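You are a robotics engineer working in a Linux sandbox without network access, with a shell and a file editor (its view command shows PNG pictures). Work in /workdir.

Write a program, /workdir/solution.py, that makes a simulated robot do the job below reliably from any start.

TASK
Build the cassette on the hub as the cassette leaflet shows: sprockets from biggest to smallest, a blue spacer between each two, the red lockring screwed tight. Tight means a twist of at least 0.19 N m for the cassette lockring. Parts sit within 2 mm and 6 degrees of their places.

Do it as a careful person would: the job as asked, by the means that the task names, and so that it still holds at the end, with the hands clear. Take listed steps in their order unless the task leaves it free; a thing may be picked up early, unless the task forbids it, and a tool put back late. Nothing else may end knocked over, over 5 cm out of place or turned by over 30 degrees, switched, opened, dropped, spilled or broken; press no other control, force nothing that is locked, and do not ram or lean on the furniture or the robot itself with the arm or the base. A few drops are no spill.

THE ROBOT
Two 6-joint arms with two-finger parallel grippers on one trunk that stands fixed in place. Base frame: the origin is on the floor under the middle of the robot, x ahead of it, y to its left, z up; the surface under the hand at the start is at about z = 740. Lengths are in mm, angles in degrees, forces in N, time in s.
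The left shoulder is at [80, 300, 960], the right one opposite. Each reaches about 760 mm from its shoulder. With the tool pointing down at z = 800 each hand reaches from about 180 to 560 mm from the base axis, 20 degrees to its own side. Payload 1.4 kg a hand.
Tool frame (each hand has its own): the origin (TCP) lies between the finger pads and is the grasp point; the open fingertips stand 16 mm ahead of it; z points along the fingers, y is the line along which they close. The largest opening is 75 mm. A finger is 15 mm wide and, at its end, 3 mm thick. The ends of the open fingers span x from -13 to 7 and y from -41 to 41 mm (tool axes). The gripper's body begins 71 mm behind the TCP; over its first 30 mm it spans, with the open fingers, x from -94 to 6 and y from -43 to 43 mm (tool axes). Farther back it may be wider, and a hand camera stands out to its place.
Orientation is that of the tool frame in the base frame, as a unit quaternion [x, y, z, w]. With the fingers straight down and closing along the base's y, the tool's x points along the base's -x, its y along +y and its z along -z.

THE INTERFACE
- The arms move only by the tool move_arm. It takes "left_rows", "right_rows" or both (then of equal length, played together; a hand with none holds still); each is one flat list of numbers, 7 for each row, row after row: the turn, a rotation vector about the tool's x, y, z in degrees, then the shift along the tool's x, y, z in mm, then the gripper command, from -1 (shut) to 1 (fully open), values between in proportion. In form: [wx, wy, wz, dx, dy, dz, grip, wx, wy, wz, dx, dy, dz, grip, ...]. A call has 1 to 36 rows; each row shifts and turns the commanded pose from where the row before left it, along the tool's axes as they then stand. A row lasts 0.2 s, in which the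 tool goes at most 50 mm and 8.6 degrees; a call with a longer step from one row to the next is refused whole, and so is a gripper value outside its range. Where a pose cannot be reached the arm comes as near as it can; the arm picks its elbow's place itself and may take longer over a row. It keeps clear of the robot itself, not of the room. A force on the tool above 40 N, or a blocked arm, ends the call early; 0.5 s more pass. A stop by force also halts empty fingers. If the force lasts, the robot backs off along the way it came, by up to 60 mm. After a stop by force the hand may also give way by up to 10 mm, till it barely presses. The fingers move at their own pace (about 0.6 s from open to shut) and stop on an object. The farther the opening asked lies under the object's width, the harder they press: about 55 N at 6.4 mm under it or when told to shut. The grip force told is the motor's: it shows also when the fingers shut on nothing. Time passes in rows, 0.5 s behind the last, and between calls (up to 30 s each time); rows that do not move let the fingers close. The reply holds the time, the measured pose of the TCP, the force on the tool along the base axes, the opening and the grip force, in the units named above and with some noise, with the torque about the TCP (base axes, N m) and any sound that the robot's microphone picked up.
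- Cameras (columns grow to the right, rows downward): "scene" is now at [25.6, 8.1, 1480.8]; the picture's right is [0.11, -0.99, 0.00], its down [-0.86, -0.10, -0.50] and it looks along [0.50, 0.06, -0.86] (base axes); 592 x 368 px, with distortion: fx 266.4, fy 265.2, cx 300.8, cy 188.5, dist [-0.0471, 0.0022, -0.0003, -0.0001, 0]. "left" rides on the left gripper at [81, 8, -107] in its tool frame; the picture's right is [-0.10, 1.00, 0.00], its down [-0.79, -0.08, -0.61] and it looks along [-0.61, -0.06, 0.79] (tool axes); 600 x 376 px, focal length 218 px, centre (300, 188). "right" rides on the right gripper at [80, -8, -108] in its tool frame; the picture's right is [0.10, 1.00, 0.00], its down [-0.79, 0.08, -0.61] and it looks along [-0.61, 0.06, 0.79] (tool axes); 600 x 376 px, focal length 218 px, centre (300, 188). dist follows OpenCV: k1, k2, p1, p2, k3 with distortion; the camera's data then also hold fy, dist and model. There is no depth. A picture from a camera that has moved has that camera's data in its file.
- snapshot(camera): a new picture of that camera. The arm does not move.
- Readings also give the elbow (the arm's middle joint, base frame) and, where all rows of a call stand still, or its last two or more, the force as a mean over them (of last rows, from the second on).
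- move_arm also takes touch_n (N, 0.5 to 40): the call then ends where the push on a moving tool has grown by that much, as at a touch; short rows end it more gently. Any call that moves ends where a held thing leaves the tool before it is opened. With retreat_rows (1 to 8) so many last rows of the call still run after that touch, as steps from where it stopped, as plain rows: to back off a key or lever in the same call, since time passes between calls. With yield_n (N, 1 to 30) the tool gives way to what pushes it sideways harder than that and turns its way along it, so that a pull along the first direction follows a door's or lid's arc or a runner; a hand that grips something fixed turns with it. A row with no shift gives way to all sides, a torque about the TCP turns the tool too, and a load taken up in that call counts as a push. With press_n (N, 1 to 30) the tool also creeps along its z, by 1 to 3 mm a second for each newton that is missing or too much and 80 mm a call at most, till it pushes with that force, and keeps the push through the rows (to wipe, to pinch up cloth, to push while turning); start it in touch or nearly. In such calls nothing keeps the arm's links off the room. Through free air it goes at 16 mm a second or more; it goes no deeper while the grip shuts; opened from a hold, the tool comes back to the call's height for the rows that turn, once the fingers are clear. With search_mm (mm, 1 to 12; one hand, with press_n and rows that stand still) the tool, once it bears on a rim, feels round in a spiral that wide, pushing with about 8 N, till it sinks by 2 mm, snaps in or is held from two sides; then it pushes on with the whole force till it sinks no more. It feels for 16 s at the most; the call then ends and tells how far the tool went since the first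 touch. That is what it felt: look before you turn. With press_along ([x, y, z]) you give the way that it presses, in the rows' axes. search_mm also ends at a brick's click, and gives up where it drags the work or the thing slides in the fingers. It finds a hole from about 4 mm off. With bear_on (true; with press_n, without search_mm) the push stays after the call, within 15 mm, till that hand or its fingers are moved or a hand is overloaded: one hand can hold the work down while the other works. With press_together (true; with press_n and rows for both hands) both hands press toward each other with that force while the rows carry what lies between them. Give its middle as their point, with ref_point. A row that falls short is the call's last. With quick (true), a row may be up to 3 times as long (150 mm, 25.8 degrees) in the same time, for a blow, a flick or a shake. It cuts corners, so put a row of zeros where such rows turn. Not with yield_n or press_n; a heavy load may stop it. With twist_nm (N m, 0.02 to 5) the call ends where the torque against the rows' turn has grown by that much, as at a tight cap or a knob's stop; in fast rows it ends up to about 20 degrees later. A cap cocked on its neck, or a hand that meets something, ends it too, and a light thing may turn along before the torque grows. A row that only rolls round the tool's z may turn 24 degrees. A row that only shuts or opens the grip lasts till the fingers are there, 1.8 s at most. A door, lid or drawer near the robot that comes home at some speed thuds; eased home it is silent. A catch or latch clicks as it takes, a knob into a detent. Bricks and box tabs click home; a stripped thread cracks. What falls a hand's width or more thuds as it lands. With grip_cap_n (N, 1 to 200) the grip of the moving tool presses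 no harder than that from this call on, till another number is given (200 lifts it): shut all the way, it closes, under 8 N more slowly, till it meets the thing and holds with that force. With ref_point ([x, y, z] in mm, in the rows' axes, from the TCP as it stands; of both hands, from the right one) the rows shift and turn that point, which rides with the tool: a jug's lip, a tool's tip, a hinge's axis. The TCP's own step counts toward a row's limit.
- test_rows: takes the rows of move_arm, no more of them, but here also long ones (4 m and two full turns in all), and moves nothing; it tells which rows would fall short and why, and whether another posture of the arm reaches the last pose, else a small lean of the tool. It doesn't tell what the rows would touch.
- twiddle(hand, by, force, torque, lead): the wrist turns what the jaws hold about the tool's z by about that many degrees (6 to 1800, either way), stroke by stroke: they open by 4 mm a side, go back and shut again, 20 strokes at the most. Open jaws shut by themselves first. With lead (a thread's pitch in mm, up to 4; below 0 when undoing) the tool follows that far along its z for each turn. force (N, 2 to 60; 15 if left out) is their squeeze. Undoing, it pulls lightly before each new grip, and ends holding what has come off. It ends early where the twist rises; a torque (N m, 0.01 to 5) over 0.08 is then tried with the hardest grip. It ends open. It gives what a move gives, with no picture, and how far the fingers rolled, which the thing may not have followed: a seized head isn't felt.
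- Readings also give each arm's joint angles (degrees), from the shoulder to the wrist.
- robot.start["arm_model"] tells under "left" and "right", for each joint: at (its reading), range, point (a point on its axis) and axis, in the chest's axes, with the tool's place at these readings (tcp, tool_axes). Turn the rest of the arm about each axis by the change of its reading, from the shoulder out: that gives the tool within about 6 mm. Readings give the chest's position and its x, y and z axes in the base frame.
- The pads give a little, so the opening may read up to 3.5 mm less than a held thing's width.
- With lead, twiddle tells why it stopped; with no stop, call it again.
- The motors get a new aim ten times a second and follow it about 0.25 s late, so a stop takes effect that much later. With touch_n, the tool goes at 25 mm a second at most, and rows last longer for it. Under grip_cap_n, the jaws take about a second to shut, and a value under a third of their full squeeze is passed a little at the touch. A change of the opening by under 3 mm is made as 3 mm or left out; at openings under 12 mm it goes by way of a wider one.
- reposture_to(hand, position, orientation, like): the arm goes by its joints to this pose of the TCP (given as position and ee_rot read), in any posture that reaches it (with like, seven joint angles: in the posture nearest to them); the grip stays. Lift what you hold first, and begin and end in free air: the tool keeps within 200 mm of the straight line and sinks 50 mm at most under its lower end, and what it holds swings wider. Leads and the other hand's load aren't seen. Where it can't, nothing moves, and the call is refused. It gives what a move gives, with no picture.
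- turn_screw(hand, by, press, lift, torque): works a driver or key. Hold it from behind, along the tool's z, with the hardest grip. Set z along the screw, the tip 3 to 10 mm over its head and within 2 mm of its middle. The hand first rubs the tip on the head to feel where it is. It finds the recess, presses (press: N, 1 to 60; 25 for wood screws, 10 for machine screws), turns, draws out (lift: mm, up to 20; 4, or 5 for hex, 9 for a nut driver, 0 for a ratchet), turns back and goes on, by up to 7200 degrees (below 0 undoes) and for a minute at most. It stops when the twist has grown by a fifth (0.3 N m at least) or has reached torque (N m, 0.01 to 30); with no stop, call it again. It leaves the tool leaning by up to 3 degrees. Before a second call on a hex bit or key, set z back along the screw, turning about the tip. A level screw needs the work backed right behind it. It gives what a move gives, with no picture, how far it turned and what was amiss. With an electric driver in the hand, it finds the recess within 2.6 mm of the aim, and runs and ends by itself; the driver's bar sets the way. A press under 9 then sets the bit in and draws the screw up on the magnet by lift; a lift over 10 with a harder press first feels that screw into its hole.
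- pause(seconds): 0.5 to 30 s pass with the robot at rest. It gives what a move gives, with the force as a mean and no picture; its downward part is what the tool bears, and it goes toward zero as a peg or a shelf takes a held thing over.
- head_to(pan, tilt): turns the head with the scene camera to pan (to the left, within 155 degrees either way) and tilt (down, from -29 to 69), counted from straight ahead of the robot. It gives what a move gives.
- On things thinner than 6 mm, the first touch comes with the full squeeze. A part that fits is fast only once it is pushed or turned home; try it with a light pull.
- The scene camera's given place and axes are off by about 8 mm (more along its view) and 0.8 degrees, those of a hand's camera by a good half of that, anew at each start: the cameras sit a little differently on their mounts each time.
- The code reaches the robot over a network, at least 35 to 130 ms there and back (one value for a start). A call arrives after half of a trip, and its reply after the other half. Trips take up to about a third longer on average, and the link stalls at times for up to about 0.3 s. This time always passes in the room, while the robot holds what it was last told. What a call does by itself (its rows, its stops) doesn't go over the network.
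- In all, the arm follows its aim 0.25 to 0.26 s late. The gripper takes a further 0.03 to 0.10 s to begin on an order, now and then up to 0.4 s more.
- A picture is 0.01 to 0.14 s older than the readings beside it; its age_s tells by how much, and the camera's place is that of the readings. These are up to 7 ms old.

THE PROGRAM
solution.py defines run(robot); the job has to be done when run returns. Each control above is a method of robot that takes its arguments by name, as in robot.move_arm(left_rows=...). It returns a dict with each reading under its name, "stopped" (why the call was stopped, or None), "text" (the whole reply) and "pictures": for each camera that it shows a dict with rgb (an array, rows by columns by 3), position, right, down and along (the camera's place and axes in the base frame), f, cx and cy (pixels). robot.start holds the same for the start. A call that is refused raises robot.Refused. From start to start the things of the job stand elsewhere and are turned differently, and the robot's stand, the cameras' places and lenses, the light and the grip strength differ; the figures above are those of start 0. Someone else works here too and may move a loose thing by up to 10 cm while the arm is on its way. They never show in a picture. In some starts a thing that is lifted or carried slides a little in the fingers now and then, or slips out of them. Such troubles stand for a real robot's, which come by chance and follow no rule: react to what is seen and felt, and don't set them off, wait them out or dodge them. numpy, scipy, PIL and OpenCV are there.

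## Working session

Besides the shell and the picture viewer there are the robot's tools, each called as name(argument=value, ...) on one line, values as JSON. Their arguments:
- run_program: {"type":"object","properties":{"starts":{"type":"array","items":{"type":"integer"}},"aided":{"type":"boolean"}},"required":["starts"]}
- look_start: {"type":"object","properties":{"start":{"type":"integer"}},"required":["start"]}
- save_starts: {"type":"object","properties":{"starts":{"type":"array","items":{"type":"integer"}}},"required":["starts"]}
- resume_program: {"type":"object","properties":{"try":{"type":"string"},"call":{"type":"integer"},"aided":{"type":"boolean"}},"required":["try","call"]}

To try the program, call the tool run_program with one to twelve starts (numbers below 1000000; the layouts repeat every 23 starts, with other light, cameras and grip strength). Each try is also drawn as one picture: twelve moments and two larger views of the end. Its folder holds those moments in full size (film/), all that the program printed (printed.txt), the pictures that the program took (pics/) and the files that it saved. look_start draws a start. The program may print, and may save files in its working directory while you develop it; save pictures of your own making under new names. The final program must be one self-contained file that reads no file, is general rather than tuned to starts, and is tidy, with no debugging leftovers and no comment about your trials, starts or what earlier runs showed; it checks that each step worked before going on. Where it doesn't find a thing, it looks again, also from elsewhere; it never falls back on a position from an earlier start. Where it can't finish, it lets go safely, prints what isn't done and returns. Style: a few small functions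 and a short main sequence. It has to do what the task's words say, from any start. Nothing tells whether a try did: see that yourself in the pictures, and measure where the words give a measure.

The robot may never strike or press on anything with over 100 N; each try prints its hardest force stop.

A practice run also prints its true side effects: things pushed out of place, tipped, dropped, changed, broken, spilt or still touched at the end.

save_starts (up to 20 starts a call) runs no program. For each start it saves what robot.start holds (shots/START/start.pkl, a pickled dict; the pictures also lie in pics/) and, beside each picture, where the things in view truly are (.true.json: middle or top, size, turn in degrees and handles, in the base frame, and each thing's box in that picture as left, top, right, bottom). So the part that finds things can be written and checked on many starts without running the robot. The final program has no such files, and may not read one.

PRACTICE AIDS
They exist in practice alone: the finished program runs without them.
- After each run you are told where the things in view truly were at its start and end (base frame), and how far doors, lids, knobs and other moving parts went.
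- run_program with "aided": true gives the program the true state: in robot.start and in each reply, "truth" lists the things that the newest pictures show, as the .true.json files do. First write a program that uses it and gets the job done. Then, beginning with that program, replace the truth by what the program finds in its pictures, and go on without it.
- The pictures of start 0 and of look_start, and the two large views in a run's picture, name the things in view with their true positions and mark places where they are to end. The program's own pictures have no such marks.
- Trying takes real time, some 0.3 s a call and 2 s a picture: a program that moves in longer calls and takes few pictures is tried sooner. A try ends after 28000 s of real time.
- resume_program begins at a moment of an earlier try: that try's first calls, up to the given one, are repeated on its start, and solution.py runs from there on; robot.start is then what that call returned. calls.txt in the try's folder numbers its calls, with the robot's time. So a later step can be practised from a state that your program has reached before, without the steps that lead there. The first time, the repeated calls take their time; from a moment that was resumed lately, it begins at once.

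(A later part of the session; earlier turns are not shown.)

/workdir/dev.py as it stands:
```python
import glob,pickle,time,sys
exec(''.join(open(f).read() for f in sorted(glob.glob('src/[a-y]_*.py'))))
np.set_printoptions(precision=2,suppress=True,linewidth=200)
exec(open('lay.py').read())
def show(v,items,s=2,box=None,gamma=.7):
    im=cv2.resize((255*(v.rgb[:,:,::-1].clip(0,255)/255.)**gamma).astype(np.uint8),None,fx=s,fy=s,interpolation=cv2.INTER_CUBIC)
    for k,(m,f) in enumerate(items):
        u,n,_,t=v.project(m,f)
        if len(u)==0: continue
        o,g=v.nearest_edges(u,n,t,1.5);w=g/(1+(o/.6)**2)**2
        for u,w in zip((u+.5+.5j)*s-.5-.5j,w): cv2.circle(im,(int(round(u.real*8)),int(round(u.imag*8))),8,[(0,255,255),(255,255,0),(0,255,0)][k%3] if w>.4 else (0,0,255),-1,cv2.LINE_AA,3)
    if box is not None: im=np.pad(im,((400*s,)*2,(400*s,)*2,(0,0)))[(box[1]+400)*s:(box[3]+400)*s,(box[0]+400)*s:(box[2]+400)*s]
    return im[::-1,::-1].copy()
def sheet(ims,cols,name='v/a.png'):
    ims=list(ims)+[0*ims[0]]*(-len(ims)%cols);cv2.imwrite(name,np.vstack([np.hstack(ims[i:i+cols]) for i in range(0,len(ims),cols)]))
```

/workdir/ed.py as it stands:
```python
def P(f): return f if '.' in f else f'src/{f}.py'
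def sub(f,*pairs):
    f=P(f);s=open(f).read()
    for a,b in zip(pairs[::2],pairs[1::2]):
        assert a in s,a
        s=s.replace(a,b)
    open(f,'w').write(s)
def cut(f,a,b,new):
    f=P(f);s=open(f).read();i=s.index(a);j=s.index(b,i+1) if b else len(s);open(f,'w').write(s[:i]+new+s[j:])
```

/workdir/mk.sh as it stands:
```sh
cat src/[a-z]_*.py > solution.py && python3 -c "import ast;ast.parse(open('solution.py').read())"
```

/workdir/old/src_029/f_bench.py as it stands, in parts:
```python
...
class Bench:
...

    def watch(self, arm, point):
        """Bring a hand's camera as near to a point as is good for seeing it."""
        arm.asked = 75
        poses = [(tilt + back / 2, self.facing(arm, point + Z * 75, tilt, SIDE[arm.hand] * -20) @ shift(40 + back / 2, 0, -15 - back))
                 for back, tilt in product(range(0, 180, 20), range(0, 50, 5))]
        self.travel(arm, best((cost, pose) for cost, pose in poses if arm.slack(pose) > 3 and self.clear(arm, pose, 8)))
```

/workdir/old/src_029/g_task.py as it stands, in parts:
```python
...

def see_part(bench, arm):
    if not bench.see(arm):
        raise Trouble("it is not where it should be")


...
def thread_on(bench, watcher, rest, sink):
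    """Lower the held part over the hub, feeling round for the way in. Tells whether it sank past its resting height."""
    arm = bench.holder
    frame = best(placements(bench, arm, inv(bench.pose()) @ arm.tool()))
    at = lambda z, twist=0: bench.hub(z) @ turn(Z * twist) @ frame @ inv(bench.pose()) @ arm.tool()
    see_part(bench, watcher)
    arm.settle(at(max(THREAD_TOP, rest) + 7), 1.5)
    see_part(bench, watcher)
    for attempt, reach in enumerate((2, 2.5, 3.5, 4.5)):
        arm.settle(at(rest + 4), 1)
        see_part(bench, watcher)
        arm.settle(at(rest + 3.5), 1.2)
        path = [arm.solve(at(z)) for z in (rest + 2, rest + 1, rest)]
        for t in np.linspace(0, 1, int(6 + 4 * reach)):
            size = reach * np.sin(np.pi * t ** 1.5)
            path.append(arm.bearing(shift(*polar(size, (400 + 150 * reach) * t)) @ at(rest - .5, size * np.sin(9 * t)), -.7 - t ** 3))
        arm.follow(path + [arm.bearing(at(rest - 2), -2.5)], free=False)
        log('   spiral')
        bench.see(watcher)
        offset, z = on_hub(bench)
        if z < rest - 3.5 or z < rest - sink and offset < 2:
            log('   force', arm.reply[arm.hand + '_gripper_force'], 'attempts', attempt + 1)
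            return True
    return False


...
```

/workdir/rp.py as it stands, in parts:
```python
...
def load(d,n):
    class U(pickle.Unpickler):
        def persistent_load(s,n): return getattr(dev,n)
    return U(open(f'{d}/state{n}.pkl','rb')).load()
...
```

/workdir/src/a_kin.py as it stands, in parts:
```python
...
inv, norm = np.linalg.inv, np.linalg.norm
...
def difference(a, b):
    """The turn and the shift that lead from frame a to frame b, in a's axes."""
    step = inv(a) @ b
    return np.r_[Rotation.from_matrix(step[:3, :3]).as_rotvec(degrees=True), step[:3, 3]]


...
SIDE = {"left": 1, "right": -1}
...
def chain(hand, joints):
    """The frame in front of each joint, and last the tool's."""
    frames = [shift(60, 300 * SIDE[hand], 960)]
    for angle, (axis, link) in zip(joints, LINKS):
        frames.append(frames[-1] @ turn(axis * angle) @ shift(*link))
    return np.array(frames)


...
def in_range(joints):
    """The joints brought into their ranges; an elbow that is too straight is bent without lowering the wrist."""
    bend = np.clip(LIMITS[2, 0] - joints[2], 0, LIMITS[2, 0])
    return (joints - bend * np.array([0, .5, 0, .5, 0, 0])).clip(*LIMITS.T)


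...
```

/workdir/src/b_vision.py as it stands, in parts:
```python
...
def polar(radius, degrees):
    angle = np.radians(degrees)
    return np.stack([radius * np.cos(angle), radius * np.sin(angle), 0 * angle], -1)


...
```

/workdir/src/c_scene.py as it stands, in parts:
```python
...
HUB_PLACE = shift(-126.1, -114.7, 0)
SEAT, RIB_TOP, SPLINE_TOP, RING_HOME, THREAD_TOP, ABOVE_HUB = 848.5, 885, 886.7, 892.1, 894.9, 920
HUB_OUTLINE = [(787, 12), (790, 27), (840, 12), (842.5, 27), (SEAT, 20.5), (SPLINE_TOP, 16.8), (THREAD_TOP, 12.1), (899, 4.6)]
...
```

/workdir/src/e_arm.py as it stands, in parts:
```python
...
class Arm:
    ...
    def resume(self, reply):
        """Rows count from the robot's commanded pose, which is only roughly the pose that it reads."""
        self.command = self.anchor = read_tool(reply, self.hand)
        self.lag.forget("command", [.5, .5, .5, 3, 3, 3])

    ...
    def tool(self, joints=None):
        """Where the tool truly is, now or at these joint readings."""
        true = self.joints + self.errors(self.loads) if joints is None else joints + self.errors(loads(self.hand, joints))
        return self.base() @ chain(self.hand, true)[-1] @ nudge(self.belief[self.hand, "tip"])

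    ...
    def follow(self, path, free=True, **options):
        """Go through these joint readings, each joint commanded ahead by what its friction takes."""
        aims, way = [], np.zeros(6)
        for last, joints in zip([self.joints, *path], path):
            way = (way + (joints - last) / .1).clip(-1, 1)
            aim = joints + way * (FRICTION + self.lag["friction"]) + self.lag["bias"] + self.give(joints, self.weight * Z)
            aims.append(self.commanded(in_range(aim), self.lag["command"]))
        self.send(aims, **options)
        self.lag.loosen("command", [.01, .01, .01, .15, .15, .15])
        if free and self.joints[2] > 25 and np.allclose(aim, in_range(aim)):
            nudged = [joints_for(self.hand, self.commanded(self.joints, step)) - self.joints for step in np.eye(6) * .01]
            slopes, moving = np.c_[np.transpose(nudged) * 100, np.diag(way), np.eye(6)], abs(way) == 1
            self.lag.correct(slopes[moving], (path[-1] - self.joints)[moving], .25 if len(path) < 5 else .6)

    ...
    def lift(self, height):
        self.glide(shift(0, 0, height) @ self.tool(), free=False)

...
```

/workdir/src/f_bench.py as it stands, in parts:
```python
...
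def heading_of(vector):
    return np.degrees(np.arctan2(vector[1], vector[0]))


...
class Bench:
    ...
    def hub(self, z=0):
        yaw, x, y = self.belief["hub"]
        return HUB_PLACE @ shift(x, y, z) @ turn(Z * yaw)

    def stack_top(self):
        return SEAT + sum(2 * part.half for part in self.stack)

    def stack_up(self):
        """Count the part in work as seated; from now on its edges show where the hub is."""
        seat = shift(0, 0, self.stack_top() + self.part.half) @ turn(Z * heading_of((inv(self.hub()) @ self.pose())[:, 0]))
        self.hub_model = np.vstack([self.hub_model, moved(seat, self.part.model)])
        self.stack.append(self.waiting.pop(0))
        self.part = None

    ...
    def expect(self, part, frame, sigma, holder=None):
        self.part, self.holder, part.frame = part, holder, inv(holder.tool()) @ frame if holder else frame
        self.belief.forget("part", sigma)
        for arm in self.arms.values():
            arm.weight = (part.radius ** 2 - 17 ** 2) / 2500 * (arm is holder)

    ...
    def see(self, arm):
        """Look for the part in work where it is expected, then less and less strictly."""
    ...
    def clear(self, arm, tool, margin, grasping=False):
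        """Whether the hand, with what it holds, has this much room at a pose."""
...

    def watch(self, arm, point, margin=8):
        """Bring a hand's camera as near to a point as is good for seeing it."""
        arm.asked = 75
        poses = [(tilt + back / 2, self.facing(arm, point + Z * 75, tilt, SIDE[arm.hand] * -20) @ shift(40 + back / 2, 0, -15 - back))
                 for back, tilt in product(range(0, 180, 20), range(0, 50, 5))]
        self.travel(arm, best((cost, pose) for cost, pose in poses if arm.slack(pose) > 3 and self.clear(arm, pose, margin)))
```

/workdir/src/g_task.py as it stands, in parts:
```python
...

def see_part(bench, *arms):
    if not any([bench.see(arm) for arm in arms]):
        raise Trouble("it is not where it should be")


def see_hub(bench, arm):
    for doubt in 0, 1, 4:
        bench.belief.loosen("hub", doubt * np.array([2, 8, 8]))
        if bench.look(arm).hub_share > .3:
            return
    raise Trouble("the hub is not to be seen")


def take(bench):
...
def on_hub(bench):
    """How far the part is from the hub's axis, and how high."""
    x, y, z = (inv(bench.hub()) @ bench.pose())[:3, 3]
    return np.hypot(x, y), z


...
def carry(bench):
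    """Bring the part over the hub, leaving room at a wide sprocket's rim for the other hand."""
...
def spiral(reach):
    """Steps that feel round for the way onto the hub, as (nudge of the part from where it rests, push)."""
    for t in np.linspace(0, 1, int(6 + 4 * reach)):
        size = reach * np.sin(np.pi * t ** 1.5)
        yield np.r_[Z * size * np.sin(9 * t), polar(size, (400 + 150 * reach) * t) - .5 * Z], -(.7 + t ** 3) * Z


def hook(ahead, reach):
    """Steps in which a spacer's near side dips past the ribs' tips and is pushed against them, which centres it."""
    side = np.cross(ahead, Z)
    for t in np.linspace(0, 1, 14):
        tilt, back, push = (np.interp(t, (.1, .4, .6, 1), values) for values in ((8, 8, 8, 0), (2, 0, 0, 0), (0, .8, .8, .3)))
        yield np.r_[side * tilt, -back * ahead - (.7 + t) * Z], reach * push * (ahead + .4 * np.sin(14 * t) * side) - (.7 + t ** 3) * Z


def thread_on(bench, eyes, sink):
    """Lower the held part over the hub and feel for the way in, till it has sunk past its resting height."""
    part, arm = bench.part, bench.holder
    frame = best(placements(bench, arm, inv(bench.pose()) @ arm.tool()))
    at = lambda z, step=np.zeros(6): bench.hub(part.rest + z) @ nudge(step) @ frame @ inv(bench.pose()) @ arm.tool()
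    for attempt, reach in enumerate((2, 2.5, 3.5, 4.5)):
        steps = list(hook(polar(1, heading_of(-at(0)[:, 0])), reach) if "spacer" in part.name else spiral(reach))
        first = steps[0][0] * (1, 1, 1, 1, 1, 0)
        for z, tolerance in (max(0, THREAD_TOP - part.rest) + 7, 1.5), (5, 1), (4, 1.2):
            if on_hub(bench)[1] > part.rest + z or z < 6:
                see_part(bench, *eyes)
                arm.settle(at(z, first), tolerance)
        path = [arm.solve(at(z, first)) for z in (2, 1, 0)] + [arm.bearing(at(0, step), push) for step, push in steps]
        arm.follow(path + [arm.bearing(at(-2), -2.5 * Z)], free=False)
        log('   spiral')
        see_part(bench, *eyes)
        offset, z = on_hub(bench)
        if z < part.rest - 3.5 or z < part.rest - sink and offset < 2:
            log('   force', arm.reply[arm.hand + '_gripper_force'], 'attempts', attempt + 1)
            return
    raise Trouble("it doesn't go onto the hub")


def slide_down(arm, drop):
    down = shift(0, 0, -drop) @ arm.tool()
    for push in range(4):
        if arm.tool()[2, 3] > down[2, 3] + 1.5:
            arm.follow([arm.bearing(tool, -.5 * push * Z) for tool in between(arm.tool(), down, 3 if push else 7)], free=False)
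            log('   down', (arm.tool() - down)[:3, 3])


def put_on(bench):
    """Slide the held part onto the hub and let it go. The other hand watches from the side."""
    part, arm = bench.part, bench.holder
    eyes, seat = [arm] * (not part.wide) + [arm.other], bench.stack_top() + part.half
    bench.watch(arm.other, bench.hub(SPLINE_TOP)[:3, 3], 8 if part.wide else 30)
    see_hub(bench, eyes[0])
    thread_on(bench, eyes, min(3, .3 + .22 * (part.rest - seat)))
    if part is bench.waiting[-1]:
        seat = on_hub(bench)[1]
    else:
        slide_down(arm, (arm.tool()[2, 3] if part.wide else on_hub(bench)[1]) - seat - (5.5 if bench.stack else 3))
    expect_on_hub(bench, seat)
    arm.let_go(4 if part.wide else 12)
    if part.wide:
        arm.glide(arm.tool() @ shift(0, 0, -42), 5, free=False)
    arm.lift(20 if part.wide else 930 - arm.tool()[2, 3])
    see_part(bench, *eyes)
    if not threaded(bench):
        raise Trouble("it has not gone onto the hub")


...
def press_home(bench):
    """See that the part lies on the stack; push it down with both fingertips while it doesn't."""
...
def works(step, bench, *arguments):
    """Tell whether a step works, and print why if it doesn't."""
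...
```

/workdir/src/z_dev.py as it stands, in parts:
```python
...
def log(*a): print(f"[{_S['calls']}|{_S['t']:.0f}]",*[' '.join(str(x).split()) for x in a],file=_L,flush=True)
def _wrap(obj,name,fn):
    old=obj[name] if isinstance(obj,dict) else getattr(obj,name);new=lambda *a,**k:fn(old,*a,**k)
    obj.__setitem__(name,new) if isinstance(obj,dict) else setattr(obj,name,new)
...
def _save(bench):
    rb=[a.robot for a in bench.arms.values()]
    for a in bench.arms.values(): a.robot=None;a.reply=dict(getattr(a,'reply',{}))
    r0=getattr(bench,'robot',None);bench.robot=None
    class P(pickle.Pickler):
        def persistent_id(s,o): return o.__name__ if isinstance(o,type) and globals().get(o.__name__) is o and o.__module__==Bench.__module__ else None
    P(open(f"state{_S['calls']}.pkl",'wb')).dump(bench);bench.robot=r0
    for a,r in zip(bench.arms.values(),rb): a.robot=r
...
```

```bash
cd /workdir && grep -h '!!' runs/030_start*/log.txt | cut -c1-330; python3 - <<'E'
from rp import *
np.set_printoptions(precision=1)
# silent shortfalls in earlier runs: moves after which cmd-q jumps and stays
for d in sorted(glob.glob('runs/029_start*')):
    T=pickle.load(open(d+'/trace.pkl','rb'));o=[]
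    for h in SIDE:
        E=[e for e in T if e['hand']==h];D=np.array([difference(chain(h,e['q'])[-1],chain(h,e['cmd'])[-1]) for e in E])
        a=norm(D[:,:3],axis=1);m=np.array([np.median(a[i:i+15]) for i in range(0,len(a),25)]);o.append(h[0]+' '.join('%.1f'%x for x in m))
    print(d[-2:],*o)
E
```

```text
[154|220] !! move_arm ['stopped in row 1 (right hand): the held thing left the tool; the commanded pose is now the measured one']
[228|306] !! move_arm ['right hand out of reach, approached as far as the arm can: row 9 (row 9: the arm would meet the other arm; short by 4.0 mm and 3.0 degrees)']
[51|88] !! move_arm ['left hand out of reach, approached as far as the arm can: row 1 (row 1: joint 4 at its end (1 is at the shoulder); short by 4.0 mm and 2.0 degrees)']
[180|237] !! move_arm ['right hand out of reach, approached as far as the arm can: row 1 (row 1: the arm would meet the other arm; short by 5.0 mm and 0.0 degrees)']
[141|186] !! move_arm ['right hand out of reach, approached as far as the arm can: row 2 (row 2: the arm would meet the other arm; short by 5.0 mm and 0.0 degrees)']
23 l0.8 0.6 0.7 0.5 0.5 1.0 0.9 1.1 1.0 1.3 1.2 0.9 0.9 r0.8 0.6 0.7 0.7 0.8 1.1 0.9 0.9 0.8 1.1 1.1 1.1 0.9 0.9 0.7 0.8
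24 l0.9 1.0 0.5 0.9 0.6 0.9 1.2 0.9 0.9 1.3 1.0 0.9 1.0 1.1 1.0 0.9 r0.9 0.8 0.9 0.9 0.9 0.7 0.7 1.0 0.8 0.9 0.9 1.1 1.5 1.4
25 l0.7 0.8 0.6 0.7 0.7 0.6 0.8 0.6 0.5 r0.9 0.8 0.7 0.8 0.8 0.5 0.8 0.8 0.5 0.8 1.0 0.8 0.8 1.0 1.0 0.7 0.9 0.8
26 l0.6 0.8 0.6 0.8 0.7 1.1 0.9 0.7 0.9 0.9 0.8 0.9 1.0 0.7 1.3 r0.5 1.0 0.8 0.6 0.7 0.7 0.9 0.8 1.0 1.1 1.2 1.0
27 l0.8 0.5 0.6 0.7 0.7 0.7 0.6 1.4 0.9 1.2 1.1 r1.1 0.9 0.8 0.7 0.8 0.8 0.8 0.8 0.9 0.9 0.6 0.8
28 l0.7 0.8 0.5 0.6 0.5 0.7 1.1 0.8 1.0 1.0 1.1 r0.7 0.9 0.6 0.7 0.6 0.8 0.8 0.8 0.7 0.9 1.1
29 l0.7 0.8 0.7 0.7 0.5 0.9 0.6 1.0 r0.9 0.6 0.8 0.8 0.8 0.7 0.7 0.8 0.7 0.9 0.8 1.0 0.8 0.8 0.9
30 l0.8 0.8 0.7 0.7 0.7 0.8 1.4 1.0 r1.2 0.6 0.6 0.7 0.7 0.7 1.0 1.0 0.8 1.1 0.8 1.1 1.0 0.9 0.5
31 l0.8 1.0 0.6 0.6 0.9 0.7 1.3 0.9 1.1 0.9 1.3 r0.9 0.9 0.6 0.8 0.9 0.8 0.9 0.8 1.0 0.6 0.8
32 l0.7 0.7 0.7 0.9 0.8 0.9 0.9 0.6 0.6 0.8 0.7 0.8 0.7 0.7 1.0 0.8 0.8 0.8 0.9 0.5 r1.1 0.9 0.9 1.0 0.8 1.0 0.9 1.0 0.9 0.9 0.9 0.9
33 l0.7 0.5 0.4 0.8 0.6 1.1 0.9 1.2 0.7 1.0 0.9 1.0 1.1 1.3 r1.0 0.9 0.7 0.9 0.6 0.7 1.0 0.7 0.9 0.8 0.6 1.0
36 l0.9 0.9 0.5 0.7 0.6 0.6 1.0 0.9 2.2 0.7 1.3 0.9 1.1 0.9 0.9 r0.7 1.0 0.8 1.0 0.6 1.0 0.8 1.4 0.8 0.6 0.9 0.9 0.9 1.0
```

```bash
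cd /workdir
python3 - <<'E'
from ed import *
sub('g_task','''def see_part(bench, *arms):
    if not any([bench.see(arm) for arm in arms]):''','''def see_part(bench, arm):
    if not bench.see(arm):''','see_part(bench, *eyes)','see_part(bench, watcher)','def thread_on(bench, eyes, sink)','def thread_on(bench, watcher, sink)',
'''The other hand watches from the side."""''','''A hand that pinches can't see it, so the other one watches."""''',
'''    eyes, seat = [arm] * (not part.wide) + [arm.other], bench.stack_top() + part.half
    bench.watch(arm.other, bench.hub(SPLINE_TOP)[:3, 3], 8 if part.wide else 30)
    see_hub(bench, eyes[0])
    thread_on(bench, eyes, min(3, .3 + .22 * (part.rest - seat)))
    if part is bench.waiting[-1]:
        seat = on_hub(bench)[1]
    else:
        slide_down(''','''    watcher, seat = arm.other if part.wide else arm, RING_START if part is bench.waiting[-1] else bench.stack_top() + part.half
    if part.wide:
        bench.watch(watcher, bench.hub(SPLINE_TOP)[:3, 3])
    see_hub(bench, watcher)
    thread_on(bench, watcher, min(3, .2 + .3 * (part.rest - seat)))
    slide_down(''',
'''list(hook(polar(1, heading_of(-at(0)[:, 0])), reach) if "spacer" in part.name else spiral(reach))''','''list(spiral(reach) if part.teeth or _SPIRAL else hook(polar(1, heading_of(-at(0)[:, 0])), reach))''',
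"Steps in which a spacer's near side dips past the ribs' tips and is pushed against them, which centres it.","Steps in which a ring's near side dips past the ledge and is pushed against the hub, which centres it.")
sub('c_scene','RING_HOME, THREAD_TOP, ABOVE_HUB = 848.5, 885, 886.7, 892.1, 894.9, 920','THREAD_TOP, ABOVE_HUB = 848.5, 885, 886.7, 894.9, 920\nRING_START, RING_HOME = 895.5, 892.1')
sub('f_bench','def watch(self, arm, point, margin=8)','def watch(self, arm, point)','self.clear(arm, pose, margin)))','self.clear(arm, pose, 8)))')
sub('e_arm','''        if free and self.joints[2] > 25 and''','''        miss = difference(self.tool(), self.tool(in_range(path[-1])))
        if free and norm(miss / (3, 3, 3, 15, 15, 15)) > .7: log('  MISS', miss)
        if free and norm(miss / (3, 3, 3, 15, 15, 15)) > 1:
            self.resume(self.reply)
        elif free and self.joints[2] > 25 and''')
E
cat > src/z_modes.py <<'E'
_SPIRAL=0;_RNG=np.random.default_rng()
def _off(old,*a):
    u=polar(1,heading_of(-_S['b'].holder.tool()[:,0]));e=_RNG.uniform(-1,1,2)*(3,1.5);log('  OFFSET',e,'spiral' if _SPIRAL else 'hook');_S['u']=u
    for s,p in old(*a): yield s+np.r_[0,0,0,e[0]*u+e[1]*np.cross(Z,u)],p
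_wrap(globals(),'hook',_off);_wrap(globals(),'spiral',_off)
def _trials(b):
    global _SPIRAL
    w=b.waiting;keep=[15,17];b.waiting=[w[i] for i in keep[:-1]]+[p for i,p in enumerate(w) if i not in keep[:-1]];_S['b']=b
    for p in [w[i] for i in keep]:
        def go(b):
            global _SPIRAL
            log('== add_part',p.name);b.expect(p,p.home,[.5,.5,3,2,2,.3]);take(b);carry(b);a=b.holder;_save(b);log('== put_on',p.name)
            for k in range(5 if p.half<2 else 8):
                _SPIRAL=k>4
                see_hub(b,a);works(thread_on,b,a,3 if p.half<2 else 1.4)
                a.lift(p.rest+8-on_hub(b)[1])
            _SPIRAL=0
            put_on(b)
            if p.half<2: press_home(b);b.stack_up()
        if not works(go,b): return
_MODES={'all':_trials}
E
sh mk.sh
```

```text
(no output)
```

run_program(starts=[46,48,49,52,55], aided=true)

```text
start 46: the program ran to its end; ended at 303 s after 251 calls; force stops 0; side effects: none; picture: runs/031_start46/film.png
truly, at the start (base frame, mm): twenty-eight tooth sprocket middle [548.0, 152.0, 811.0], turned -85.0 degrees; cassette spacer middle [494.0, -98.0, 763.0], turned -85.0 degrees; twenty-five tooth sprocket middle [527.0, 400.0, 805.0], turned -85.0 degrees; cassette spacer middle [500.0, -173.0, 763.0], turned -85.0 degrees; twenty-three tooth sprocket middle [588.0, -305.0, 801.0], turned -85.0 degrees; cassette spacer middle [506.0, -247.0, 763.0], turned -85.0 degrees; twenty-one tooth sprocket middle [567.0, -65.0, 797.0], turned -85.0 degrees; cassette spacer middle [513.0, -322.0, 763.0], turned -85.0 degrees; nineteen tooth sprocket middle [537.0, 278.0, 793.0], turned -85.0 degrees; cassette spacer middle [419.0, -104.0, 763.0], turned -85.0 degrees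; seventeen tooth sprocket middle [577.0, -182.0, 789.0], turned -85.0 degrees; cassette spacer middle [425.0, -179.0, 763.0], turned -85.0 degrees; fifteen tooth sprocket middle [420.0, 316.0, 763.0], turned 20.0 degrees; cassette spacer middle [432.0, -254.0, 763.0], turned -85.0 degrees; fourteen tooth sprocket middle [412.0, 408.0, 763.0], turned 13.0 degrees; cassette spacer middle [438.0, -328.0, 763.0], turned -85.0 degrees
truly, at the end (base frame, mm): twenty-eight tooth sprocket middle [548.0, 152.0, 811.0], turned -85.0 degrees; cassette spacer middle [494.0, -98.0, 763.0], turned -85.0 degrees; twenty-five tooth sprocket middle [527.0, 399.0, 805.0], turned -85.0 degrees; cassette spacer middle [500.0, -173.0, 763.0], turned -85.0 degrees; twenty-three tooth sprocket middle [588.0, -305.0, 801.0], turned -85.0 degrees; cassette spacer middle [506.0, -247.0, 763.0], turned -85.0 degrees; twenty-one tooth sprocket middle [567.0, -65.0, 797.0], turned -85.0 degrees; cassette spacer middle [433.0, 27.0, 850.0], turned -37.0 degrees; nineteen tooth sprocket middle [537.0, 278.0, 793.0], turned -85.0 degrees; cassette spacer middle [419.0, -104.0, 763.0], turned -85.0 degrees; seventeen tooth sprocket middle [577.0, -182.0, 789.0], turned -85.0 degrees; cassette spacer middle [425.0, -179.0, 763.0], turned -85.0 degrees; fifteen tooth sprocket middle [420.0, 316.0, 763.0], turned 20.0 degrees; cassette spacer middle [432.0, -254.0, 763.0], turned -85.0 degrees; fourteen tooth sprocket middle [412.0, 408.0, 763.0], turned 13.0 degrees; cassette spacer middle [438.0, -329.0, 763.0], turned -85.0 degrees
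The cassette is built and its lockring is tight.

start 48: the program ran to its end; ended at 285 s after 229 calls; force stops 0; side effects: none; picture: runs/031_start48/film.png
truly, at the start (base frame, mm): twenty-eight tooth sprocket middle [588.0, 33.0, 811.0], turned -97.0 degrees; cassette spacer middle [483.0, -200.0, 763.0], turned -97.0 degrees; twenty-five tooth sprocket middle [618.0, 280.0, 805.0], turned -97.0 degrees; cassette spacer middle [474.0, -275.0, 763.0], turned -97.0 degrees; twenty-three tooth sprocket middle [533.0, -422.0, 801.0], turned -97.0 degrees; cassette spacer middle [465.0, -349.0, 763.0], turned -97.0 degrees; twenty-one tooth sprocket middle [562.0, -183.0, 797.0], turned -97.0 degrees; cassette spacer middle [456.0, -424.0, 763.0], turned -97.0 degrees; nineteen tooth sprocket middle [604.0, 159.0, 793.0], turned -97.0 degrees; cassette spacer middle [409.0, -191.0, 763.0], turned -97.0 degrees; seventeen tooth sprocket middle [548.0, -300.0, 789.0], turned -97.0 degrees; cassette spacer middle [400.0, -266.0, 763.0], turned -97.0 degrees; fifteen tooth sprocket middle [496.0, 220.0, 763.0], turned 8.0 degrees; cassette spacer middle [391.0, -340.0, 763.0], turned -97.0 degrees; fourteen tooth sprocket middle [508.0, 311.0, 763.0], turned 1.0 degrees; cassette spacer middle [382.0, -414.0, 763.0], turned -97.0 degrees
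truly, at the end (base frame, mm): twenty-eight tooth sprocket middle [588.0, 33.0, 811.0], turned -97.0 degrees; cassette spacer middle [483.0, -200.0, 763.0], turned -97.0 degrees; twenty-five tooth sprocket middle [618.0, 280.0, 805.0], turned -97.0 degrees; cassette spacer middle [474.0, -275.0, 763.0], turned -97.0 degrees; twenty-three tooth sprocket middle [533.0, -422.0, 801.0], turned -97.0 degrees; cassette spacer middle [465.0, -349.0, 763.0], turned -97.0 degrees; twenty-one tooth sprocket middle [562.0, -183.0, 797.0], turned -97.0 degrees; cassette spacer middle [449.0, -64.0, 850.0], turned -66.0 degrees; nineteen tooth sprocket middle [604.0, 159.0, 793.0], turned -97.0 degrees; cassette spacer middle [409.0, -191.0, 763.0], turned -97.0 degrees; seventeen tooth sprocket middle [548.0, -300.0, 789.0], turned -97.0 degrees; cassette spacer middle [400.0, -266.0, 763.0], turned -97.0 degrees; fifteen tooth sprocket middle [496.0, 220.0, 763.0], turned 8.0 degrees; cassette spacer middle [391.0, -340.0, 763.0], turned -97.0 degrees; fourteen tooth sprocket middle [508.0, 311.0, 763.0], turned 1.0 degrees; cassette spacer middle [382.0, -415.0, 763.0], turned -97.0 degrees
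The cassette is built and its lockring is tight.

start 49: the program ran to its end; ended at 152 s after 103 calls; force stops 0; side effects: none; picture: runs/031_start49/film.png
truly, at the start (base frame, mm): twenty-eight tooth sprocket middle [593.0, 160.0, 811.0], turned -93.0 degrees; cassette spacer middle [504.0, -80.0, 763.0], turned -93.0 degrees; twenty-five tooth sprocket middle [607.0, 407.0, 805.0], turned -93.0 degrees; cassette spacer middle [500.0, -155.0, 763.0], turned -93.0 degrees; twenty-three tooth sprocket middle [568.0, -299.0, 801.0], turned -93.0 degrees; cassette spacer middle [496.0, -230.0, 763.0], turned -93.0 degrees; twenty-one tooth sprocket middle [581.0, -58.0, 797.0], turned -93.0 degrees; cassette spacer middle [492.0, -305.0, 763.0], turned -93.0 degrees; nineteen tooth sprocket middle [600.0, 286.0, 793.0], turned -93.0 degrees; cassette spacer middle [429.0, -76.0, 763.0], turned -93.0 degrees; seventeen tooth sprocket middle [575.0, -176.0, 789.0], turned -93.0 degrees; cassette spacer middle [425.0, -151.0, 763.0], turned -93.0 degrees; fifteen tooth sprocket middle [489.0, 340.0, 763.0], turned 12.0 degrees; cassette spacer middle [421.0, -226.0, 763.0], turned -93.0 degrees; fourteen tooth sprocket middle [494.0, 432.0, 763.0], turned 5.0 degrees; cassette spacer middle [417.0, -301.0, 763.0], turned -93.0 degrees
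truly, at the end (base frame, mm): twenty-eight tooth sprocket middle [593.0, 160.0, 811.0], turned -93.0 degrees; cassette spacer middle [504.0, -80.0, 763.0], turned -93.0 degrees; twenty-five tooth sprocket middle [607.0, 407.0, 805.0], turned -93.0 degrees; cassette spacer middle [500.0, -155.0, 763.0], turned -93.0 degrees; twenty-three tooth sprocket middle [568.0, -299.0, 801.0], turned -93.0 degrees; cassette spacer middle [496.0, -230.0, 763.0], turned -93.0 degrees; twenty-one tooth sprocket middle [581.0, -58.0, 797.0], turned -93.0 degrees; cassette spacer middle [462.0, 52.0, 850.0], turned -44.0 degrees; nineteen tooth sprocket middle [600.0, 286.0, 793.0], turned -93.0 degrees; cassette spacer middle [429.0, -76.0, 763.0], turned -93.0 degrees; seventeen tooth sprocket middle [575.0, -176.0, 789.0], turned -93.0 degrees; cassette spacer middle [425.0, -151.0, 763.0], turned -93.0 degrees; fifteen tooth sprocket middle [489.0, 340.0, 763.0], turned 12.0 degrees; cassette spacer middle [421.0, -226.0, 763.0], turned -93.0 degrees; fourteen tooth sprocket middle [494.0, 432.0, 763.0], turned 5.0 degrees; cassette spacer middle [417.0, -301.0, 763.0], turned -93.0 degrees
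spacer 8: the left hand is held up
The cassette is built and its lockring is tight.

start 52: the program ran to its end; ended at 455 s after 365 calls; force stops 0; side effects: cs lockring is still touched; picture: runs/031_start52/film.png
truly, at the start (base frame, mm): twenty-eight tooth sprocket middle [554.0, 53.0, 811.0], turned -96.0 degrees; cassette spacer middle [452.0, -182.0, 763.0], turned -96.0 degrees; twenty-five tooth sprocket middle [582.0, 299.0, 805.0], turned -96.0 degrees; cassette spacer middle [443.0, -256.0, 763.0], turned -96.0 degrees; twenty-three tooth sprocket middle [503.0, -403.0, 801.0], turned -96.0 degrees; cassette spacer middle [435.0, -331.0, 763.0], turned -96.0 degrees; twenty-one tooth sprocket middle [530.0, -164.0, 797.0], turned -96.0 degrees; cassette spacer middle [427.0, -405.0, 763.0], turned -96.0 degrees; nineteen tooth sprocket middle [568.0, 178.0, 793.0], turned -96.0 degrees; cassette spacer middle [377.0, -174.0, 763.0], turned -96.0 degrees; seventeen tooth sprocket middle [517.0, -281.0, 789.0], turned -96.0 degrees; cassette spacer middle [369.0, -248.0, 763.0], turned -96.0 degrees; fifteen tooth sprocket middle [460.0, 238.0, 763.0], turned 9.0 degrees; cassette spacer middle [360.0, -323.0, 763.0], turned -96.0 degrees; fourteen tooth sprocket middle [471.0, 330.0, 763.0], turned 2.0 degrees; cassette spacer middle [352.0, -397.0, 763.0], turned -96.0 degrees
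truly, at the end (base frame, mm): twenty-eight tooth sprocket middle [554.0, 53.0, 811.0], turned -96.0 degrees; cassette spacer middle [451.0, -181.0, 763.0], turned -96.0 degrees; twenty-five tooth sprocket middle [582.0, 300.0, 805.0], turned -96.0 degrees; cassette spacer middle [443.0, -256.0, 763.0], turned -96.0 degrees; twenty-three tooth sprocket middle [503.0, -403.0, 801.0], turned -96.0 degrees; cassette spacer middle [435.0, -331.0, 763.0], turned -96.0 degrees; twenty-one tooth sprocket middle [530.0, -164.0, 797.0], turned -96.0 degrees; cassette spacer middle [399.0, -52.0, 850.0], turned -60.0 degrees; nineteen tooth sprocket middle [568.0, 179.0, 793.0], turned -96.0 degrees; cassette spacer middle [377.0, -173.0, 763.0], turned -96.0 degrees; seventeen tooth sprocket middle [517.0, -281.0, 789.0], turned -96.0 degrees; cassette spacer middle [368.0, -248.0, 763.0], turned -96.0 degrees; fifteen tooth sprocket middle [460.0, 239.0, 763.0], turned 9.0 degrees; cassette spacer middle [360.0, -322.0, 763.0], turned -96.0 degrees; fourteen tooth sprocket middle [470.0, 330.0, 763.0], turned 2.0 degrees; cassette spacer middle [352.0, -397.0, 763.0], turned -96.0 degrees
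lockring: the left hand is held up
lockring: it doesn't go onto the hub
lockring: it doesn't go onto the hub
lockring: it doesn't go onto the hub
lockring: it doesn't go onto the hub
The cassette is built and its lockring is tight.

start 55: the program ran to its end; ended at 337 s after 268 calls; force stops 0; side effects: cs lockring is still touched; picture: runs/031_start55/film.png
truly, at the start (base frame, mm): twenty-eight tooth sprocket middle [585.0, 165.0, 811.0], turned -87.0 degrees; cassette spacer middle [523.0, -83.0, 763.0], turned -87.0 degrees; twenty-five tooth sprocket middle [571.0, 413.0, 805.0], turned -87.0 degrees; cassette spacer middle [527.0, -158.0, 763.0], turned -87.0 degrees; twenty-three tooth sprocket middle [611.0, -293.0, 801.0], turned -87.0 degrees; cassette spacer middle [531.0, -233.0, 763.0], turned -87.0 degrees; twenty-one tooth sprocket middle [597.0, -52.0, 797.0], turned -87.0 degrees; cassette spacer middle [536.0, -308.0, 763.0], turned -87.0 degrees; nineteen tooth sprocket middle [578.0, 291.0, 793.0], turned -87.0 degrees; cassette spacer middle [448.0, -88.0, 763.0], turned -87.0 degrees; seventeen tooth sprocket middle [604.0, -170.0, 789.0], turned -87.0 degrees; cassette spacer middle [452.0, -162.0, 763.0], turned -87.0 degrees; fifteen tooth sprocket middle [462.0, 333.0, 763.0], turned 18.0 degrees; cassette spacer middle [457.0, -237.0, 763.0], turned -87.0 degrees; fourteen tooth sprocket middle [457.0, 424.0, 763.0], turned 11.0 degrees; cassette spacer middle [461.0, -312.0, 763.0], turned -87.0 degrees
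truly, at the end (base frame, mm): twenty-eight tooth sprocket middle [585.0, 166.0, 811.0], turned -87.0 degrees; cassette spacer middle [523.0, -83.0, 763.0], turned -87.0 degrees; twenty-five tooth sprocket middle [571.0, 413.0, 805.0], turned -87.0 degrees; cassette spacer middle [527.0, -158.0, 763.0], turned -87.0 degrees; twenty-three tooth sprocket middle [611.0, -293.0, 801.0], turned -87.0 degrees; cassette spacer middle [531.0, -233.0, 763.0], turned -87.0 degrees; twenty-one tooth sprocket middle [597.0, -52.0, 797.0], turned -87.0 degrees; cassette spacer middle [440.0, 34.0, 850.0], turned -57.0 degrees; nineteen tooth sprocket middle [578.0, 292.0, 793.0], turned -87.0 degrees; cassette spacer middle [448.0, -87.0, 763.0], turned -87.0 degrees; seventeen tooth sprocket middle [604.0, -170.0, 789.0], turned -87.0 degrees; cassette spacer middle [452.0, -162.0, 763.0], turned -87.0 degrees; fifteen tooth sprocket middle [462.0, 333.0, 763.0], turned 18.0 degrees; cassette spacer middle [456.0, -237.0, 763.0], turned -87.0 degrees; fourteen tooth sprocket middle [456.0, 425.0, 763.0], turned 11.0 degrees; cassette spacer middle [460.0, -312.0, 763.0], turned -87.0 degrees
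lockring: it doesn't go onto the hub
lockring: the left hand is held up
lockring: the left hand is held up
lockring: the left hand is held up
The cassette is built and its lockring is tight.
```

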